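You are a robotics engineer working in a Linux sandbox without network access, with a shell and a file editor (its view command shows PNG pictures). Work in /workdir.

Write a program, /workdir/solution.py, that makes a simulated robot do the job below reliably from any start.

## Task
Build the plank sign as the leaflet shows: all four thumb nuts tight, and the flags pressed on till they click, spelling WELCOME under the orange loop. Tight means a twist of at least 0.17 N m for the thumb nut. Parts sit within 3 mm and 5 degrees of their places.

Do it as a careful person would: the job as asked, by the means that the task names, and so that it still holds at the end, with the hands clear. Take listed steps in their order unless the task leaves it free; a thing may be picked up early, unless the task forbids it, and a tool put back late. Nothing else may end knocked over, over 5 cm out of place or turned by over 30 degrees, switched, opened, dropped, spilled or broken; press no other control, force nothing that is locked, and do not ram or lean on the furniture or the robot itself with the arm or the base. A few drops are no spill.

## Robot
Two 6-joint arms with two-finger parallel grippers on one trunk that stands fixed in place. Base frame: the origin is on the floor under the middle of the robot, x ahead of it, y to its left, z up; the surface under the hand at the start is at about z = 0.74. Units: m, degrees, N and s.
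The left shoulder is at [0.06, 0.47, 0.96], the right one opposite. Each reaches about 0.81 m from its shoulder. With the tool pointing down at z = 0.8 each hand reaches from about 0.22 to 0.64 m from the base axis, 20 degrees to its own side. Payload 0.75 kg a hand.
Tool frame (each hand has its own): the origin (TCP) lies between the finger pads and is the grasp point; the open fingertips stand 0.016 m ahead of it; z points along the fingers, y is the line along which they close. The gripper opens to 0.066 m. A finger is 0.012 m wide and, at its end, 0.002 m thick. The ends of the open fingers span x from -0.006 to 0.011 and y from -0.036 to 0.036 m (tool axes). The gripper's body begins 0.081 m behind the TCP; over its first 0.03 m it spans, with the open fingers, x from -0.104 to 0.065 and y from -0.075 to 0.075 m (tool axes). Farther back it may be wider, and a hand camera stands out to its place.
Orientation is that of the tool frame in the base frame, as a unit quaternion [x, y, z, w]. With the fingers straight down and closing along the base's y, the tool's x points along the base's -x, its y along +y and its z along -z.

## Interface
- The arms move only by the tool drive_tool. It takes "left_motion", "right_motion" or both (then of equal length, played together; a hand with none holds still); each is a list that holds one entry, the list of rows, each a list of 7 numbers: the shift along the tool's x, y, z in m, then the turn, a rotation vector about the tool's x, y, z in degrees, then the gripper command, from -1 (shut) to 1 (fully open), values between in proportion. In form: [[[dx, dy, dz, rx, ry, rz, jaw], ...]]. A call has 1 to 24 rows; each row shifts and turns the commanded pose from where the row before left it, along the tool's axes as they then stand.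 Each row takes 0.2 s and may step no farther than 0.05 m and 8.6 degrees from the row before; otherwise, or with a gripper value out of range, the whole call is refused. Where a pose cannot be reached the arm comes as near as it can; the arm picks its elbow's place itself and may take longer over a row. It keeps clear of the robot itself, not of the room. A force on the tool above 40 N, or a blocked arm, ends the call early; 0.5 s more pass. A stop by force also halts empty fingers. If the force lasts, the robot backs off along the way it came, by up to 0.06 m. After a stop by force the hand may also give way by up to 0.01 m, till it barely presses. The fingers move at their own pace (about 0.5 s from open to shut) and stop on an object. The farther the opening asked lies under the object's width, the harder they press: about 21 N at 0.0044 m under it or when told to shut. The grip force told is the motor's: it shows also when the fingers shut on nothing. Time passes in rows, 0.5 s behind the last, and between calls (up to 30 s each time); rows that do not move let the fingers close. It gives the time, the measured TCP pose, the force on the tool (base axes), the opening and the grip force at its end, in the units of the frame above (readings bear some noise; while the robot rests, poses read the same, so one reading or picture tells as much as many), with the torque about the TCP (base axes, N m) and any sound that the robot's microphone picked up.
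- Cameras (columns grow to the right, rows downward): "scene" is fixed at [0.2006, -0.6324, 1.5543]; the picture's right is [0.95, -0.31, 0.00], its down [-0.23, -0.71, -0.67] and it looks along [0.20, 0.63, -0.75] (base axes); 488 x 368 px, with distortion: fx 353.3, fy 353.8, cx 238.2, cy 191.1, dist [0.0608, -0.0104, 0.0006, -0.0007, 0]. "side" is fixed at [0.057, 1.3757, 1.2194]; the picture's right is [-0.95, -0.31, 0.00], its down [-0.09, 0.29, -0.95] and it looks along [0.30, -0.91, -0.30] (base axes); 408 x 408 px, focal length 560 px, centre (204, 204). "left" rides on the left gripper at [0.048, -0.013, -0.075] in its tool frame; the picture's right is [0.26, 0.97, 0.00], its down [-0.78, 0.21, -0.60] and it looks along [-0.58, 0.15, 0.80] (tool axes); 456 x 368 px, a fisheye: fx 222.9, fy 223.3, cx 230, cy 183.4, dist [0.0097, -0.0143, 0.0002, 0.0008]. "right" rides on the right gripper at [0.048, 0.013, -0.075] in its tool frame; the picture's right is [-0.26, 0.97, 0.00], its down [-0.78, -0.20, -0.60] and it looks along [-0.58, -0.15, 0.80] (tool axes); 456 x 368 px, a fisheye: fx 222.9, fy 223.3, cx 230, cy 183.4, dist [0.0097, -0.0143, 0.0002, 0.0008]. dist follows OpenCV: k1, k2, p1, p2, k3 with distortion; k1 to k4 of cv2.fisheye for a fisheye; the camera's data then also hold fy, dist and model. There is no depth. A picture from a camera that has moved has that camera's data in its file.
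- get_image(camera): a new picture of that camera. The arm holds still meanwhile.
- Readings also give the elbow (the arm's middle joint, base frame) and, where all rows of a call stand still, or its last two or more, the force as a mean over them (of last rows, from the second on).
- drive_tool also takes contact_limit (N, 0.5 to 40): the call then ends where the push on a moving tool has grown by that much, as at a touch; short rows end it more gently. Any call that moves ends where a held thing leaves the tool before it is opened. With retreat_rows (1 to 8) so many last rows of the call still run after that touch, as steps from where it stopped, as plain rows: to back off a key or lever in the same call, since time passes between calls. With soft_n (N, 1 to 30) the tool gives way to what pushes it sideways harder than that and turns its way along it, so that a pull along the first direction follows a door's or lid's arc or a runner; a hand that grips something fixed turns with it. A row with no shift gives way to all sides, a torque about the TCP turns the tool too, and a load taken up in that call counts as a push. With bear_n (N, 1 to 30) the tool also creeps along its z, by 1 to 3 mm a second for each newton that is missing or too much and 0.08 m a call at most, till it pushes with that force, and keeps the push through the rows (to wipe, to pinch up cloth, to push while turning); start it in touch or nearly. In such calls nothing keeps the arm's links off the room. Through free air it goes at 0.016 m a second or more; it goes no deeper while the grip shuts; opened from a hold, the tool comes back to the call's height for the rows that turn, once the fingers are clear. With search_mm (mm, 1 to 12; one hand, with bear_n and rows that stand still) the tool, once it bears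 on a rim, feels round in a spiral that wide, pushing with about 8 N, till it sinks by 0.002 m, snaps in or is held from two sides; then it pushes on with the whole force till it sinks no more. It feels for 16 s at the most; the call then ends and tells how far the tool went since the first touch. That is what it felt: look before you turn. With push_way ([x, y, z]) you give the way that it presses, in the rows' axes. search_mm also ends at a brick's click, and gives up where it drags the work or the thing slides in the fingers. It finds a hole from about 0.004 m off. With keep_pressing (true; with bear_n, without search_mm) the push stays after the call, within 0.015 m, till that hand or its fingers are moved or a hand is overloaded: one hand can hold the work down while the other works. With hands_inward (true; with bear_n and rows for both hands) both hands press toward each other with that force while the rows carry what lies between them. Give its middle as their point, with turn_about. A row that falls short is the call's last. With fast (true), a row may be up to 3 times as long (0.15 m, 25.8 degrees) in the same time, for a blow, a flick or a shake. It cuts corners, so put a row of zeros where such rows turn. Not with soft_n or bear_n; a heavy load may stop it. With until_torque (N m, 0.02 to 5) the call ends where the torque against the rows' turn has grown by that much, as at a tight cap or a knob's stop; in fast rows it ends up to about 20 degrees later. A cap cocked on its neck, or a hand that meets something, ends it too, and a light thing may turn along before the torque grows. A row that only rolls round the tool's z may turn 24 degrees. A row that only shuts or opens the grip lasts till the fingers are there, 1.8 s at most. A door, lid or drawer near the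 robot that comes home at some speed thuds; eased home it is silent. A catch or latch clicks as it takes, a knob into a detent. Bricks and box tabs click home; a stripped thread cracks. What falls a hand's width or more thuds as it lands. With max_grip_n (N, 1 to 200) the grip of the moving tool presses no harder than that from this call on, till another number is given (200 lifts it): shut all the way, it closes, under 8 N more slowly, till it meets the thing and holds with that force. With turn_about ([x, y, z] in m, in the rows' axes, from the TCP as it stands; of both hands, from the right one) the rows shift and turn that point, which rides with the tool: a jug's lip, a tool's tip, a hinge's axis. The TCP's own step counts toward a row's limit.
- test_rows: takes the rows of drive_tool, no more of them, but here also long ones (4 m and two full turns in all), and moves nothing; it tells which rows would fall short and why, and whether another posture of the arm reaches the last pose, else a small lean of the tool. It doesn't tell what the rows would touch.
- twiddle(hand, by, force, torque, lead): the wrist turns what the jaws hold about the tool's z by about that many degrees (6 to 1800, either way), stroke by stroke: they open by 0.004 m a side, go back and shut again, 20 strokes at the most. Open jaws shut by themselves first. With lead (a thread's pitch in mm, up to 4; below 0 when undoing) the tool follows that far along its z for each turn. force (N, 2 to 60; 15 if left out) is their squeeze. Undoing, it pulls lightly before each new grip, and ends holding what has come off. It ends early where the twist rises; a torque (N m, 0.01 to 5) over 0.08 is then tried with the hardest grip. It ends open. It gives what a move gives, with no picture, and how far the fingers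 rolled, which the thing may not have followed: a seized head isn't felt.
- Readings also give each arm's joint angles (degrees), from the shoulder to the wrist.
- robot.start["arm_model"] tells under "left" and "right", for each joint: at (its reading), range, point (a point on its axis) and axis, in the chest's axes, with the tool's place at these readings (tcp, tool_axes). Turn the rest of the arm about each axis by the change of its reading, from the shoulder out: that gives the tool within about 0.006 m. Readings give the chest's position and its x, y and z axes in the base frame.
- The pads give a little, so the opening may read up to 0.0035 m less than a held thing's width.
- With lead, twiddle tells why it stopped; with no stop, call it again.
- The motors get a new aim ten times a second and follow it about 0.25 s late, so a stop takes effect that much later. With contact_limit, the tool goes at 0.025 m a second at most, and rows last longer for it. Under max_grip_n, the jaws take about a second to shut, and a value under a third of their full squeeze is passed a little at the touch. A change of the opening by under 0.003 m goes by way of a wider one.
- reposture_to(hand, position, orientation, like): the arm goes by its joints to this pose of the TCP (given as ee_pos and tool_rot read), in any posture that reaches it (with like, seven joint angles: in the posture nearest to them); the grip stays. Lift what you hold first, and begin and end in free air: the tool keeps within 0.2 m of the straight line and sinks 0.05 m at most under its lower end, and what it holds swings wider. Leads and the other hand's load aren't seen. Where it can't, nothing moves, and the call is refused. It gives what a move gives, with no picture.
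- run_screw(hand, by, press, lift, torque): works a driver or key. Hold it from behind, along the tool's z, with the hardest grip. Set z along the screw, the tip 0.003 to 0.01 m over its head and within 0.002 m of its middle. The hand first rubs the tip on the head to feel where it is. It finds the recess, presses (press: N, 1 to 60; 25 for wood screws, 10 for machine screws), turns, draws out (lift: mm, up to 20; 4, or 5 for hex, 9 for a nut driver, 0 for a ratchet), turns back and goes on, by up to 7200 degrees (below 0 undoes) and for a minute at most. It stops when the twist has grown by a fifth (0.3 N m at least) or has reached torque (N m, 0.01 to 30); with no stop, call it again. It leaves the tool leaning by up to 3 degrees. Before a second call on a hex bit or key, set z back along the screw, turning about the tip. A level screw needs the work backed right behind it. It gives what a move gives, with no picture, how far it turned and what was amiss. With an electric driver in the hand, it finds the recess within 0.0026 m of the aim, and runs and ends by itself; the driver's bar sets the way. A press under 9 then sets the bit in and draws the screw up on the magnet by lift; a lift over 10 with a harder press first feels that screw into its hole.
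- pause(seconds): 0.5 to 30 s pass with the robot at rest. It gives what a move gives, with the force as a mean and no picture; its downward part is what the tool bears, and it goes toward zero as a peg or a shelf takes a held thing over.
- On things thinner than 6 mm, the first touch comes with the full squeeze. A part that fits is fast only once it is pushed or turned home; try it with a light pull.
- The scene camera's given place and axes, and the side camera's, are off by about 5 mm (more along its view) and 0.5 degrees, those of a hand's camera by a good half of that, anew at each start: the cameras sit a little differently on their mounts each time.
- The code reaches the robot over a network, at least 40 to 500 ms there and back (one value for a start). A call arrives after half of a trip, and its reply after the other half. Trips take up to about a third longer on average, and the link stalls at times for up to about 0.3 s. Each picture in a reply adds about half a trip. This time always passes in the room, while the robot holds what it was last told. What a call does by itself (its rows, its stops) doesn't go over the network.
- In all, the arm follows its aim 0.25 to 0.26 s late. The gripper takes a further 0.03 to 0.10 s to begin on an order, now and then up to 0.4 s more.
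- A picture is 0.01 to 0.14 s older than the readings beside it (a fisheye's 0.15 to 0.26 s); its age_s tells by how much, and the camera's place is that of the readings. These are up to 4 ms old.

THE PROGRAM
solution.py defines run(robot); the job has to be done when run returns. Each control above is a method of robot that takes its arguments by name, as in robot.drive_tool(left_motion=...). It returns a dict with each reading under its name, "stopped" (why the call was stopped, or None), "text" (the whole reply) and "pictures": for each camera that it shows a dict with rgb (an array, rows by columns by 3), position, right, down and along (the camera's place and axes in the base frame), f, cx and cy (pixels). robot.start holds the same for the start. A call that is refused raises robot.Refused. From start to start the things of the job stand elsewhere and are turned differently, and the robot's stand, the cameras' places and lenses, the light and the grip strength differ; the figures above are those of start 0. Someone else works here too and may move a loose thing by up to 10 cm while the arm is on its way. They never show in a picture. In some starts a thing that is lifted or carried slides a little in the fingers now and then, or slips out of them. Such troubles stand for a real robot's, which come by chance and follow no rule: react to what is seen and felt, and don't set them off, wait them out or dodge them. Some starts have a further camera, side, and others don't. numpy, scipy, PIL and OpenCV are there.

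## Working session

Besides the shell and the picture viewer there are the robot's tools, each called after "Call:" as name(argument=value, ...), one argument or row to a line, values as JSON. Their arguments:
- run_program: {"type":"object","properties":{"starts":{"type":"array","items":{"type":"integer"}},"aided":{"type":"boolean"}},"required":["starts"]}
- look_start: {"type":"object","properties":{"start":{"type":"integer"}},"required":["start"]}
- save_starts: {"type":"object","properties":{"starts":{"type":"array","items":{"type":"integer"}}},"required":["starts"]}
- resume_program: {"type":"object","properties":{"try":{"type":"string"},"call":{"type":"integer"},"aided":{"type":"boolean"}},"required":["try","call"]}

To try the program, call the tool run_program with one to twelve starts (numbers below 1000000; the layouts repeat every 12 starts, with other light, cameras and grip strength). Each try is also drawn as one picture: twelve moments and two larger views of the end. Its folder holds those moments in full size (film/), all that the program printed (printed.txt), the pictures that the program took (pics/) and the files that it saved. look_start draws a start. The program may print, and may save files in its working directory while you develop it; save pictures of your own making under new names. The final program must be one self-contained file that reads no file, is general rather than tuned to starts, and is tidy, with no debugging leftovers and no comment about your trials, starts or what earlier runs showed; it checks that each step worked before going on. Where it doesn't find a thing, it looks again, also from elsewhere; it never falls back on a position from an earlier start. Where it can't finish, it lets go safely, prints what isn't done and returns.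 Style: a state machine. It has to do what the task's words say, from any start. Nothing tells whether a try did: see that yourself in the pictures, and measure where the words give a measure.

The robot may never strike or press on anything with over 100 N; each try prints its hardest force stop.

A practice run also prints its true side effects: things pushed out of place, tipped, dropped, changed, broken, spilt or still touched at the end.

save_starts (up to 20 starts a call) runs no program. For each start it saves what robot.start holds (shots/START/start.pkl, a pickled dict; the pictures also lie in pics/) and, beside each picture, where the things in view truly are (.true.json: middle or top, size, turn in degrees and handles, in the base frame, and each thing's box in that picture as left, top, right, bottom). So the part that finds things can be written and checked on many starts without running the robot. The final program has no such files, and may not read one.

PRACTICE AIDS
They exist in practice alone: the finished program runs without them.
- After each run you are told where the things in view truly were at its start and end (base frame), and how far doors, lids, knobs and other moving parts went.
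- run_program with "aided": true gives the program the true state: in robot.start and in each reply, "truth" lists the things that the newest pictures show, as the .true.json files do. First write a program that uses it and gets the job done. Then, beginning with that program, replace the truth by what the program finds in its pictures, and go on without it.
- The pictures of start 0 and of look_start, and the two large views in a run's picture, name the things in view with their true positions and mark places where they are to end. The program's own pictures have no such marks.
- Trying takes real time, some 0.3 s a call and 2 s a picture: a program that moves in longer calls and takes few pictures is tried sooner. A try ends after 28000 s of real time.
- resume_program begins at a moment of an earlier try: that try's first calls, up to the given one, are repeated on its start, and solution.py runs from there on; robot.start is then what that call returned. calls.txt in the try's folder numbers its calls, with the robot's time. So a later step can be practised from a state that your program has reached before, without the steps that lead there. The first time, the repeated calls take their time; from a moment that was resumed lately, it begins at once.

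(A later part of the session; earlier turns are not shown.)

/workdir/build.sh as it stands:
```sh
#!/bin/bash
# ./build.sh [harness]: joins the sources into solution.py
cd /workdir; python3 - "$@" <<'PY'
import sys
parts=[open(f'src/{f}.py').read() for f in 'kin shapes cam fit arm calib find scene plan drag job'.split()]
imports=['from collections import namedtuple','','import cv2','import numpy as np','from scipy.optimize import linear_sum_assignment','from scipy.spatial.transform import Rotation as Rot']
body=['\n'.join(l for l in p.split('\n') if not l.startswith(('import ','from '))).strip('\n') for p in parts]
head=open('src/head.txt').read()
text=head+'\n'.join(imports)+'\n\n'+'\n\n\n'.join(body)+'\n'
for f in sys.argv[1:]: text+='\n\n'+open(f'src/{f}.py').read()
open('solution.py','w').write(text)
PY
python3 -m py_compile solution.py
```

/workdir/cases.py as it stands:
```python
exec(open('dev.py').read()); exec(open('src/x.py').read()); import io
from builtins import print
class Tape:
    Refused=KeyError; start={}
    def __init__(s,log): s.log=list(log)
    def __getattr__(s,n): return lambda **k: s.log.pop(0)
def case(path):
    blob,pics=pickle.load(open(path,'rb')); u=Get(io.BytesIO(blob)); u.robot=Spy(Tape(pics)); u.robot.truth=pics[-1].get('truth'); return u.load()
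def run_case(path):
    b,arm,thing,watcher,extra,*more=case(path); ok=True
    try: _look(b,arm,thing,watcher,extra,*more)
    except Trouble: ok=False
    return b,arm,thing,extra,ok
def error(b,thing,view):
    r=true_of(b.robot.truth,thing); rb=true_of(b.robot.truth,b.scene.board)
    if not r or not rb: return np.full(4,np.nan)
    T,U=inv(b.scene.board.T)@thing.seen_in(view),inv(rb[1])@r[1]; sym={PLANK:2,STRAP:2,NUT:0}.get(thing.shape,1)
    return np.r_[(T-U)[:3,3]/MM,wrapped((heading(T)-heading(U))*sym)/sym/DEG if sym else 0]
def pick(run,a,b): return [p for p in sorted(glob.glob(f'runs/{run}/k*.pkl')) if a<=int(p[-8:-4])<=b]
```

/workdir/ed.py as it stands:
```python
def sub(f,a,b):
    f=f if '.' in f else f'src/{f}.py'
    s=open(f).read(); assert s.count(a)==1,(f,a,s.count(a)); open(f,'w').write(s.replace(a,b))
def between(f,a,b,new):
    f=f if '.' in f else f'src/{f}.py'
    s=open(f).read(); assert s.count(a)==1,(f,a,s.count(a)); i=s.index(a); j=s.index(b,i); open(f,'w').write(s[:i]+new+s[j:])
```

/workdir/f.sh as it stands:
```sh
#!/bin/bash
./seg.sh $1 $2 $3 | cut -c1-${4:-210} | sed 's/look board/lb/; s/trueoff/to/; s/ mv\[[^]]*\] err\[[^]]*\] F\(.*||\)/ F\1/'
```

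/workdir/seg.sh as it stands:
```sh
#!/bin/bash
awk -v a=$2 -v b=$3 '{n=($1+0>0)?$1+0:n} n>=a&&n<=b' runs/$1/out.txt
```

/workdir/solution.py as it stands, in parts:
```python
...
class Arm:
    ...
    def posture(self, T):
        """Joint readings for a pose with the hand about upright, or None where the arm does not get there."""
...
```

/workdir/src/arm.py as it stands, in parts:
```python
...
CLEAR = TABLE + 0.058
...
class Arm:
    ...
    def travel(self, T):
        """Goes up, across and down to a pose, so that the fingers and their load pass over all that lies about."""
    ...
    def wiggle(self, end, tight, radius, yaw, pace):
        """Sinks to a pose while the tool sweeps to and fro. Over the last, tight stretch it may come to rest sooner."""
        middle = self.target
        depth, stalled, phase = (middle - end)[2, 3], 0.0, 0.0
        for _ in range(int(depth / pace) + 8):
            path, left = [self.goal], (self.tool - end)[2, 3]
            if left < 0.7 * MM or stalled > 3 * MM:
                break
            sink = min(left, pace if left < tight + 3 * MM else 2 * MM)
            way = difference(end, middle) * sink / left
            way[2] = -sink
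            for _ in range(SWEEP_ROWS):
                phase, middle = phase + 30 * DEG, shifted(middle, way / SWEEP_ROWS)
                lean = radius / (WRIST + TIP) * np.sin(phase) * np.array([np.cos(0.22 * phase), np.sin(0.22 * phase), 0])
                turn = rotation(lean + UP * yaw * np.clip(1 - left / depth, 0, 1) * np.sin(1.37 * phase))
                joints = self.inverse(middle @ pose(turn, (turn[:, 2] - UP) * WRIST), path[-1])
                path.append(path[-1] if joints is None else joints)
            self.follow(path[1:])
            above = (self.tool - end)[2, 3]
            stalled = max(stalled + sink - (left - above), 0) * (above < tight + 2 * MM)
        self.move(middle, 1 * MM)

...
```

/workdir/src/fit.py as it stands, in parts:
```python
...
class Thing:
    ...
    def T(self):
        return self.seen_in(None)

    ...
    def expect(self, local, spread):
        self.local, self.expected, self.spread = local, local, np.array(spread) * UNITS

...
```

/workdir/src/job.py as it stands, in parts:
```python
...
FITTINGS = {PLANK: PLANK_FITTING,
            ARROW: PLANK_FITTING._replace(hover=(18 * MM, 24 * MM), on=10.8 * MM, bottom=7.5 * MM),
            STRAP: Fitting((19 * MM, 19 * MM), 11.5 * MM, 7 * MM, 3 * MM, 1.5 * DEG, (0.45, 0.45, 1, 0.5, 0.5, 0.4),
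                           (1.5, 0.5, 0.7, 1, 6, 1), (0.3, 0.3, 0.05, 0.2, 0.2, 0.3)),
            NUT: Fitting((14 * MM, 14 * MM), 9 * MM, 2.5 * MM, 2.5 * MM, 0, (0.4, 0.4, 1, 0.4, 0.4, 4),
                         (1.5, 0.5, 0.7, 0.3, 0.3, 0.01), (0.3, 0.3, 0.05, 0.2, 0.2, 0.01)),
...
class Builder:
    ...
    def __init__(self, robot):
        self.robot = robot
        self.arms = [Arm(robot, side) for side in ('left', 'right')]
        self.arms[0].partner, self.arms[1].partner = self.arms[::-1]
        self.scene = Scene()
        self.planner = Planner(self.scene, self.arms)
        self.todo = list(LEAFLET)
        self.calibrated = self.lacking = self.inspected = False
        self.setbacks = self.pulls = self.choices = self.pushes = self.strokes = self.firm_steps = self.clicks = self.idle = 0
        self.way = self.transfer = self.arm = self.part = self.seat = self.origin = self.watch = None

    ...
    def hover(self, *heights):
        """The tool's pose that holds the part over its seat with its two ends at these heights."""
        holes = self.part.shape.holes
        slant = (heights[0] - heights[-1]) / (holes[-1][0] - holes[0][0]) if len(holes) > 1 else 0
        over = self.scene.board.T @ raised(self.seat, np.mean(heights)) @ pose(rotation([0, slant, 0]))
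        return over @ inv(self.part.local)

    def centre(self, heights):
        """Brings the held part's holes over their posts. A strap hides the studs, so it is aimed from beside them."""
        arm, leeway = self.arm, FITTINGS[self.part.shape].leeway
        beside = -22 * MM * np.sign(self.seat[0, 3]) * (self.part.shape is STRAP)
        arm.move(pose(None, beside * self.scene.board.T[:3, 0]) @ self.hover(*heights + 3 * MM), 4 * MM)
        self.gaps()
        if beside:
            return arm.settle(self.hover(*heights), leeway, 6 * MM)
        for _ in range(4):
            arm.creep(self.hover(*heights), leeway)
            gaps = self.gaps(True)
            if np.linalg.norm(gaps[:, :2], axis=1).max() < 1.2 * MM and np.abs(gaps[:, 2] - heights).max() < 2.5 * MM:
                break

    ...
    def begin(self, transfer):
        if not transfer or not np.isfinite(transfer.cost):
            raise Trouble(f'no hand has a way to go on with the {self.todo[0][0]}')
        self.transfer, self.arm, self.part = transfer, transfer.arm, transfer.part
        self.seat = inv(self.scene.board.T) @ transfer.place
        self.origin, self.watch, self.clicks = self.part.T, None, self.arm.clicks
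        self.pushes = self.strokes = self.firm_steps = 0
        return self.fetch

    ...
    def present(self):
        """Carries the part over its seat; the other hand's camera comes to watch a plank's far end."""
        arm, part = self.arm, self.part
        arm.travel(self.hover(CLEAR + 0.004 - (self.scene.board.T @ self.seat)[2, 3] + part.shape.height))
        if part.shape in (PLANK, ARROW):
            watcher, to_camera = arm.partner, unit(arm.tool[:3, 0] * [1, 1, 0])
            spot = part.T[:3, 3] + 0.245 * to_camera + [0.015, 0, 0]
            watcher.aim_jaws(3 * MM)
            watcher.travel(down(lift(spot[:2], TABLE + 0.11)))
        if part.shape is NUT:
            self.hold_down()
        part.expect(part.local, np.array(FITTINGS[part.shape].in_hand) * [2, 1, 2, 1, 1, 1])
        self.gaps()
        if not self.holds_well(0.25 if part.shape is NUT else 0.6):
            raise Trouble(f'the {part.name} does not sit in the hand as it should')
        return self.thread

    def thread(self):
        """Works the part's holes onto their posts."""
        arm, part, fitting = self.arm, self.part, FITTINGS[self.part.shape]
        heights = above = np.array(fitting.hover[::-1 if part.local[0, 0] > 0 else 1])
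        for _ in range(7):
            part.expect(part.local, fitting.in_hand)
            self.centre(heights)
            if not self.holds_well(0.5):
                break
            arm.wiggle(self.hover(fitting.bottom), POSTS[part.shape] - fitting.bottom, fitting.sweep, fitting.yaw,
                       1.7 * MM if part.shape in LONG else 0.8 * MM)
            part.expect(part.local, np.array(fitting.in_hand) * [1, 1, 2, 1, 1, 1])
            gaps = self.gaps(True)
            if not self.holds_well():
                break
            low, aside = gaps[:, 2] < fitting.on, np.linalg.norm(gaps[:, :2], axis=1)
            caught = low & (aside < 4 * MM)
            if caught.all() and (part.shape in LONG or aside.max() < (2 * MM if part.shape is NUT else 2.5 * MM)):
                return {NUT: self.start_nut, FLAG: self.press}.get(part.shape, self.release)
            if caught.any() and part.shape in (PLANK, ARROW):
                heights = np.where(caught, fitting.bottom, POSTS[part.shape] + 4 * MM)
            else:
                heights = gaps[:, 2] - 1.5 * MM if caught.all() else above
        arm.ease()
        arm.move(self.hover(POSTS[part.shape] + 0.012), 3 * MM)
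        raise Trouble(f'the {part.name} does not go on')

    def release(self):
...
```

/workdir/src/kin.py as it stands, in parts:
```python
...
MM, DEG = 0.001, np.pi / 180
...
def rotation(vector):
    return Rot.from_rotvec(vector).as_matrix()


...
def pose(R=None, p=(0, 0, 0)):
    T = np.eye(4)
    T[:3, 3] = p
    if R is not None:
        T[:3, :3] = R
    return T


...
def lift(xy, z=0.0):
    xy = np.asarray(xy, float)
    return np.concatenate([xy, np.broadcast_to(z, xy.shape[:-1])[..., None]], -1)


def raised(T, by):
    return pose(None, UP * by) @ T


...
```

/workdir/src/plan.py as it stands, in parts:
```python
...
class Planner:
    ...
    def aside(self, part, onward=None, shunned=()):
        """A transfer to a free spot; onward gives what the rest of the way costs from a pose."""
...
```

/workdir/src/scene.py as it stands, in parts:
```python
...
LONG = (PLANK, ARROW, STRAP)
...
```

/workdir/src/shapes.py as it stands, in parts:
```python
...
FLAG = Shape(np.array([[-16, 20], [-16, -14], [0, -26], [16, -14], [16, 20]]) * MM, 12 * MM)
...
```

```bash
cd /workdir; ./f.sh 037_start59 895 1040 200
```

```text
895 t=1682 CHOOSE
895 t=1682 FETCH nut left tilt 0 open 16 cost 0.2 from [388.1 34.7 774.4] to [306.2 120.5 779.0] mount
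  898 look nut m1.00/22 mv[-0.2 2.3 -1.7 0.0] err[-7.1 1.0 -1.8 0.0] F[-10.8 14.0 1.3]
  902 look nut m0.95/20 mv[0.4 -0.0 0.6 -0.0] err[-6.6 1.0 -1.2 0.0] F[2.3 -2.2 4.6]
      shut 23.9 of 25.5 F[-0.6 1.9 0.4]
908 t=1703 PRESENT
  912 lb m0.78/13 mv[1.7 -3.2 -0.1 -0.3] err[-6.6 -2.3 -0.9 -0.5] F[-5.0 -7.2 2.0]
  919 lb m0.50/3 F[0.0 -0.3 3.4] || nut m0.76/14 err[-0.5 1.3 1.3 0.0] to[3.6 0.1 34.5 0.0] tilt 1
      gaps [3.2 1.4 35.8] [3.2 1.4 35.8] hand [-1.3 0.3 -2.1 0.0 0.1 0.0] w23.9
919 t=1726 THREAD
  921 lb m0.00/0 F[-1.7 2.1 4.4] || nut m1.00/13 err[-0.2 1.7 1.3 0.0] to[2.7 -2.9 13.5 0.0] tilt 1
      gaps [2.5 -1.2 14.8] [2.5 -1.2 14.8] hand [-1.5 0.2 -2.1 0.0 0.2 -0.0] w23.9
  925 lb m0.00/0 F[1.9 -2.4 3.3] || nut m1.00/13 err[-0.8 0.7 1.0 0.0] to[0.7 -1.0 11.5 0.0] tilt 1
      gaps [-0.1 -0.3 12.5] [-0.1 -0.3 12.5] hand [-1.3 0.1 -2.2 0.0 0.1 -0.0] w23.9
      wiggle 6 left 7.9 F[3.2 -3.2 11.4]
  932 lb m1.00/1 F[3.2 -3.2 11.4] || nut m1.00/13 err[0.3 1.1 0.9 0.0] to[-0.3 -3.0 9.5 0.0] tilt 1
      gaps [0.0 -1.9 10.4] [0.0 -1.9 10.4] hand [-1.4 0.2 -2.2 0.1 0.2 -0.0] w23.9
  934 lb m0.00/0 F[2.8 -2.3 -6.5] || nut m1.00/13 err[-0.5 1.2 1.4 0.0] to[0.7 -2.0 14.5 0.0] tilt 1
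      gaps [0.2 -0.8 15.9] [0.2 -0.8 15.9] hand [-1.4 0.2 -2.2 0.1 0.3 -0.0] w23.9
  938 lb m0.00/0 F[4.8 -6.7 -4.5] || nut m1.00/13 err[-0.3 0.4 1.9 0.0] to[0.7 -1.0 11.5 0.0] tilt 1
      gaps [0.4 -0.5 13.4] [0.4 -0.5 13.4] hand [-1.3 0.2 -2.3 0.1 0.3 0.0] w23.9
      wiggle 7 left 8.0 F[-3.3 3.8 9.2]
  946 lb m0.00/0 F[-3.3 3.8 9.2] || nut m1.00/13 err[0.0 1.5 0.6 0.0] to[1.7 -4.0 9.5 0.0] tilt 1
      gaps [1.7 -2.4 10.1] [1.7 -2.4 10.1] hand [-1.6 0.2 -1.9 0.1 0.4 -0.0] w23.9
  948 lb m0.00/0 F[-0.6 0.2 -8.2] || nut m1.00/14 err[-0.7 1.1 1.4 0.0] to[2.7 -2.9 15.5 0.0] tilt 1
      gaps [2.0 -1.8 16.9] [2.0 -1.8 16.9] hand [-1.7 0.3 -1.8 0.1 0.5 -0.0] w23.9
  954 lb m0.00/0 F[6.7 -9.9 -7.5] || nut m1.00/13 err[0.0 1.5 0.9 0.0] to[-0.3 -2.0 13.5 0.0] tilt 1
      gaps [-0.3 -0.5 14.4] [-0.3 -0.5 14.4] hand [-1.7 0.1 -2.0 0.1 0.4 0.0] w23.9
      wiggle 7 left 7.6 F[0.7 1.6 8.2]
  962 lb m0.00/0 F[0.7 1.6 8.2] || nut m1.00/13 err[0.4 -0.1 0.4 0.0] to[1.7 -2.0 9.5 0.0] tilt 1
      gaps [2.1 -2.0 9.9] [2.1 -2.0 9.9] hand [-1.9 0.2 -1.8 0.2 0.5 0.0] w23.9
  964 lb m0.00/0 F[2.1 -1.8 -8.6] || nut m1.00/13 err[-0.2 0.1 0.7 0.0] to[0.7 -2.0 16.5 0.0] tilt 1
      gaps [0.4 -1.9 17.2] [0.4 -1.9 17.2] hand [-1.8 0.2 -1.8 0.2 0.5 0.0] w23.9
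  971 lb m1.00/1 F[-1.6 0.2 2.9] || nut m1.00/13 err[0.9 1.0 0.9 0.0] to[-1.3 -1.0 13.5 0.0] tilt 1
      gaps [-0.4 -0.0 14.4] [-0.4 -0.0 14.4] hand [-1.9 0.3 -1.7 0.2 0.6 0.0] w23.9
      wiggle 7 left 7.3 F[-1.1 1.6 9.8]
  979 lb m1.00/1 F[-1.1 1.6 9.8] || nut m1.00/13 err[0.4 0.1 0.2 0.0] to[0.7 -2.0 9.5 0.0] tilt 1
      gaps [1.1 -1.8 9.7] [1.1 -1.8 9.7] hand [-2.0 0.3 -1.6 0.2 0.6 -0.0] w23.9
  981 lb m0.00/0 F[0.7 -1.0 -8.4] || nut m1.00/13 err[0.4 0.7 1.0 0.0] to[-0.3 -2.0 14.5 0.0] tilt 1
      gaps [0.1 -1.3 15.5] [0.1 -1.3 15.5] hand [-1.9 0.3 -1.7 0.2 0.6 -0.0] w23.9
  987 lb m0.00/0 F[7.0 -9.5 -5.5] || nut m1.00/13 err[0.3 0.7 0.9 0.0] to[-0.3 -2.0 13.5 0.0] tilt 1
      gaps [0.0 -1.3 14.4] [0.0 -1.3 14.4] hand [-1.9 0.2 -1.7 0.2 0.7 0.0] w23.9
  991 lb m0.00/0 F[0.0 -0.6 2.1] || nut m1.00/13 err[-0.2 0.7 1.1 0.0] to[0.7 -1.0 12.5 0.0] tilt 1
      gaps [0.5 -0.3 13.6] [0.5 -0.3 13.6] hand [-2.0 0.2 -1.6 0.2 0.7 0.0] w23.9
      wiggle 6 left 7.3 F[-2.9 2.7 6.1]
  998 lb m1.00/1 F[-2.9 2.7 6.1] || nut m1.00/13 err[0.4 1.1 0.5 0.0] to[-1.3 -5.0 9.5 0.0] tilt 1
      gaps [-0.8 -3.9 10.0] [-0.8 -3.9 10.0] hand [-1.9 0.2 -1.8 0.2 0.7 0.0] w23.9
  1000 lb m0.00/0 F[-0.5 0.9 -8.6] || nut m1.00/13 err[0.2 1.3 0.8 0.0] to[-0.3 -5.0 14.5 0.0] tilt 1
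      gaps [-0.1 -3.7 15.3] [-0.1 -3.7 15.3] hand [-2.0 0.3 -1.7 0.2 0.8 0.0] w23.9
  1004 lb m1.00/1 F[1.0 -1.7 4.0] || nut m1.00/13 err[-0.2 1.4 0.8 0.0] to[-0.3 -2.0 13.5 0.0] tilt 1
      gaps [-0.6 -0.6 14.3] [-0.6 -0.6 14.3] hand [-1.8 0.2 -1.9 0.2 0.7 0.0] w23.9
      wiggle 6 left 8.0 F[1.8 -2.2 8.0]
  1011 lb m0.00/0 F[1.8 -2.2 8.0] || nut m1.00/13 err[0.0 -0.2 0.1 0.0] to[1.7 -2.0 9.5 0.0] tilt 1
      gaps [1.7 -2.1 9.6] [1.7 -2.1 9.6] hand [-2.1 0.3 -1.5 0.2 0.8 0.0] w23.9
  1013 lb m0.00/0 F[0.7 -0.1 -7.9] || nut m1.00/14 err[0.2 0.9 0.9 0.0] to[-0.3 -2.0 15.5 0.0] tilt 1
      gaps [-0.1 -1.1 16.4] [-0.1 -1.1 16.4] hand [-2.1 0.4 -1.4 0.2 0.8 -0.0] w23.9
  1021 lb m0.00/0 F[2.1 -2.2 2.3] || nut m1.00/13 err[-0.3 -0.1 0.4 0.0] to[0.7 -1.0 13.5 0.0] tilt 1
      gaps [0.4 -1.1 13.9] [0.4 -1.1 13.9] hand [-2.0 0.3 -1.6 0.2 0.8 -0.0] w23.9
      wiggle 6 left 7.4 F[3.0 -3.8 9.2]
  1028 lb m1.00/1 F[3.0 -3.8 9.2] || nut m1.00/13 err[0.6 0.2 0.2 0.0] to[0.7 -1.0 9.5 0.0] tilt 1
      gaps [1.2 -0.8 9.7] [1.2 -0.8 9.7] hand [-2.1 0.3 -1.6 0.2 0.8 -0.0] w23.9
thread: the nut does not go on
1030 t=2018 RECOVER
1038 t=2038 SURVEY
    bo m0.71 pu m0.93 bl m0.89 gr m0.97 st m0.96 st m0.98 nu m0.96 nu m0.94 nu m0.97 O m0.97 L m0.98 C m0.94 E m1.00 E m0.99 M m0.95 W m0.95 nu m0.93 cpu 31
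```

```bash
cd /workdir; cat > e1.py <<'E'
from ed import *
sub('arm',"        depth, stalled, phase = (middle - end)[2, 3], 0.0, 0.0\n",
"        depth, stalled, phase, clicks = (middle - end)[2, 3], 0.0, np.pi * np.random.randint(9), self.clicks\n")
sub('arm',"            if left < 0.7 * MM or stalled > 3 * MM:\n","            if left < 0.7 * MM or stalled > 3 * MM or self.clicks > clicks:\n")
sub('job',"        self.way = self.transfer = self.arm = self.part = self.seat = self.origin = self.watch = None",
"        self.way = self.transfer = self.arm = self.part = self.seat = self.origin = self.watch = self.bias = None")
sub('job',"        over = self.scene.board.T @ raised(self.seat, np.mean(heights)) @ pose(rotation([0, slant, 0]))\n",
"        over = self.scene.board.T @ pose(None, lift(self.bias, np.mean(heights))) @ self.seat @ pose(rotation([0, slant, 0]))\n")
sub('job',"            if np.linalg.norm(gaps[:, :2], axis=1).max() < 1.2 * MM and np.abs(gaps[:, 2] - heights).max() < 2.5 * MM:\n",
"""            aside = np.linalg.norm(gaps[:, :2] - self.bias, axis=1)
            if aside.max() < 1.2 * MM and np.abs(gaps[:, 2] - heights).max() < 2.5 * MM:
""")
sub('job',"        self.origin, self.watch, self.clicks = self.part.T, None, self.arm.clicks\n",
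"        self.origin, self.watch, self.bias, self.clicks = self.part.T, None, np.zeros(2), self.arm.clicks\n")
sub('job','''        """Carries the part over its seat; the other hand's camera comes to watch a plank's far end."""
        arm, part = self.arm, self.part
        arm.travel(self.hover(CLEAR + 0.004 - (self.scene.board.T @ self.seat)[2, 3] + part.shape.height))
''','''        """Carries the part over its seat; the other hand's camera comes to watch a plank's far end.

        The W has the colour of the strap beside its seat, so it stops over the black plank to be looked at.
        """
        arm, part, board = self.arm, self.part, self.scene.board
        short = pose(None, 0.045 * (part.name == 'W') * board.T[:3, 0])
        arm.travel(short @ self.hover(CLEAR + 0.004 - (board.T @ self.seat)[2, 3] + part.shape.height))
''')
sub('job','''        """Works the part's holes onto their posts."""
        arm, part, fitting = self.arm, self.part, FITTINGS[self.part.shape]
''','''        """Works the part's holes onto their posts; a small part that keeps drifting off is aimed a little the other way."""
        arm, part, fitting, drifts = self.arm, self.part, FITTINGS[self.part.shape], []
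''')
sub('job','''            part.expect(part.local, np.array(fitting.in_hand) * [1, 1, 2, 1, 1, 1])
            gaps = self.gaps(True)
''','''            if part.shape is FLAG and arm.clicks > self.clicks:
                return self.press
            part.expect(part.local, np.array(fitting.in_hand) * [1, 1, 2, 1, 1, 1])
            gaps = self.gaps(True)
''')
sub('job','''                heights = gaps[:, 2] - 1.5 * MM if caught.all() else above
''','''                heights = gaps[:, 2] - 1.5 * MM if caught.all() else above
            drifts.append(gaps[0, :2])
            if part.shape not in LONG and len(drifts) > 1 and not caught.any():
                self.bias = np.clip(-0.6 * np.mean(drifts, axis=0), -1.2 * MM, 1.2 * MM)
''')
E
python3 e1.py; grep -n "def raised" -A3 src/kin.py; grep -n "def lift" -A4 src/kin.py; ./build.sh x; grep -n "self.hover\|self.seat =" src/job.py
```

```text
63:def raised(T, by):
64-    return pose(None, UP * by) @ T
65-
66-
58:def lift(xy, z=0.0):
59-    xy = np.asarray(xy, float)
60-    return np.concatenate([xy, np.broadcast_to(z, xy.shape[:-1])[..., None]], -1)
61-
62-
38:        self.way = self.transfer = self.arm = self.part = self.seat = self.origin = self.watch = self.bias = None
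127:        arm.move(pose(None, beside * self.scene.board.T[:3, 0]) @ self.hover(*heights + 3 * MM), 4 * MM)
130:            return arm.settle(self.hover(*heights), leeway, 6 * MM)
132:            arm.creep(self.hover(*heights), leeway)
287:        self.seat = inv(self.scene.board.T) @ transfer.place
375:        arm.travel(short @ self.hover(CLEAR + 0.004 - (board.T @ self.seat)[2, 3] + part.shape.height))
398:            arm.wiggle(self.hover(fitting.bottom), POSTS[part.shape] - fitting.bottom, fitting.sweep, fitting.yaw,
418:        arm.move(self.hover(POSTS[part.shape] + 0.012), 3 * MM)
```

```bash
cd /workdir; cat > e1.py <<'E'
from ed import *
sub('job','''        short = pose(None, 0.045 * (part.name == 'W') * board.T[:3, 0])
        arm.travel(short @ self.hover(CLEAR + 0.004 - (board.T @ self.seat)[2, 3] + part.shape.height))
''','''        above = self.hover(CLEAR + 0.004 - (board.T @ self.seat)[2, 3] + part.shape.height)
        short = pose(None, 0.045 * board.T[:3, 0]) @ above
        arm.travel(short if part.name == 'W' and arm.posture(short) is not None else above)
''')
E
python3 e1.py; ./build.sh x; python3 -m pyflakes solution.py 2>/dev/null | head; cat mock.py | head -60
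```

```text
exec(open('cases.py').read())
class Fake(Builder):
    def say(s,x): s.out.append(x)
    def make_way(s):
        w=s.way; t=time.time(); r=Builder.make_way(s)
        if s.way is not w: s.say(f'plan{len(s.way)}:{time.time()-t:.0f}s')
        return r
    def drag(s):
        p=s.way.pop(0); arm=p.arm; b=s.scene.board; s.pulls+=1; g=Bench(s.scene,s.arms).grasp(p)
        path=trail(np.r_[b.T[:2,3],heading(b.T)][None],p.stud,turned_by(p.path[-1],p.stud))[:,0]; s.paths.append(path)
        ok=all(arm.posture(flat(x,y,.754,t/DEG)@g.T) is not None for x,y,t in path) and arm.posture(raised(b.T,HOVER)@g.T) is not None
        x,y,t=path[-1]+rng.normal(size=3)*[.003,.003,.02]; b.lay(flat(x,y,.754,t/DEG))
        s.say(f'pull{arm.side[0]}{tilt(g):.0f}{"" if ok else "BAD"}(r{Bench(s.scene,s.arms).room(path).min()/MM:.0f}>{x/MM:.0f},{y/MM:.0f},{t/DEG:.0f})'); return s.choose
    def fetch(s):
        t=s.transfer; p=s.part; s.n+=1
        if s.n>60: s.say('LOOP'); return None
        g=t.grasp; flags=('' if g.opening-g.width>.0155 else 'n' if g.depth>.0041 else 's')
        if t.cost>9 or flags or t.purpose or FULL: s.say(f'{p.name[:2]}{"=" if t.purpose==MOUNT else ">"}{s.arm.side[0]}{tilt(g):.0f}{flags}:{t.cost:.0f}')
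        if t.purpose==MOUNT: s.scene.mount(p,s.seat,FITTINGS[p.shape].on_seat); s.todo.pop(0); s.pulls,s.choices,s.way=0,0,None
        else: p.lay(t.place); s.spots.append(Thing(p.name,p.shape,t.place))
        return s.choose if len(s.todo)>LEFT else None
    def inspect(s): return None
    def recover(s): s.say('FAIL'); return None
def tilt(g): return np.degrees(np.arccos(np.clip(-g.T[2,2],-1,1)))
rng=np.random.default_rng(); LEFT=int(os.environ.get('LEFT',0)); FULL=os.environ.get('FULL')
def picture(b,first):
    im=np.full((330,620,3),255,np.uint8); px=lambda p:(np.stack([330-p[...,1]*450,(0.85-p[...,0])*450],-1)).round().astype(np.int32)
    for t,c in [(t,(0,0,0)) for t in first+[b.scene.tray,b.scene.rack]]+[(Thing('',BOARD,flat(x,y,0,a/DEG)),(230,200,160)) for p in b.paths for x,y,a in p[3::3]]+[(b.scene.board,(200,0,0))]+[(t,(0,0,255)) for t in b.spots]:
        cv2.polylines(im,[px(apply(t.T,lift(t.shape.outline)))],True,c,1)
    return im
def load(s):
    b,_=restore(sorted(glob.glob(f'runs/03[135]_start{s}/c*_choose.pkl'))[0],Spy(Tape([]))); b.__class__=Fake; b.out=[]; b.paths=[]; b.spots=[]; b.n=0; return b
if __name__=='__main__':
  for s in sys.argv[1:]:
    b=load(s); first=[Thing(t.name,t.shape,t.T) for t in b.scene.things]; t0=time.time(); st=b.choose
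    while st: st=b.step(st)
    print(s,f'{time.time()-t0:.0f}s',b.n,' '.join(b.out),flush=True); cv2.imwrite(f'v/p{s}.png',picture(b,first))
```

```bash
cd /workdir; rm -rf runs/03[01]_start*/l*.pkl runs/02*_start*/l*.pkl; ./build.sh; grep -c "" solution.py; grep -n "pickle\|open(\|truth" solution.py; cp solution.py old/solution_038.py
```

```text
2201
```

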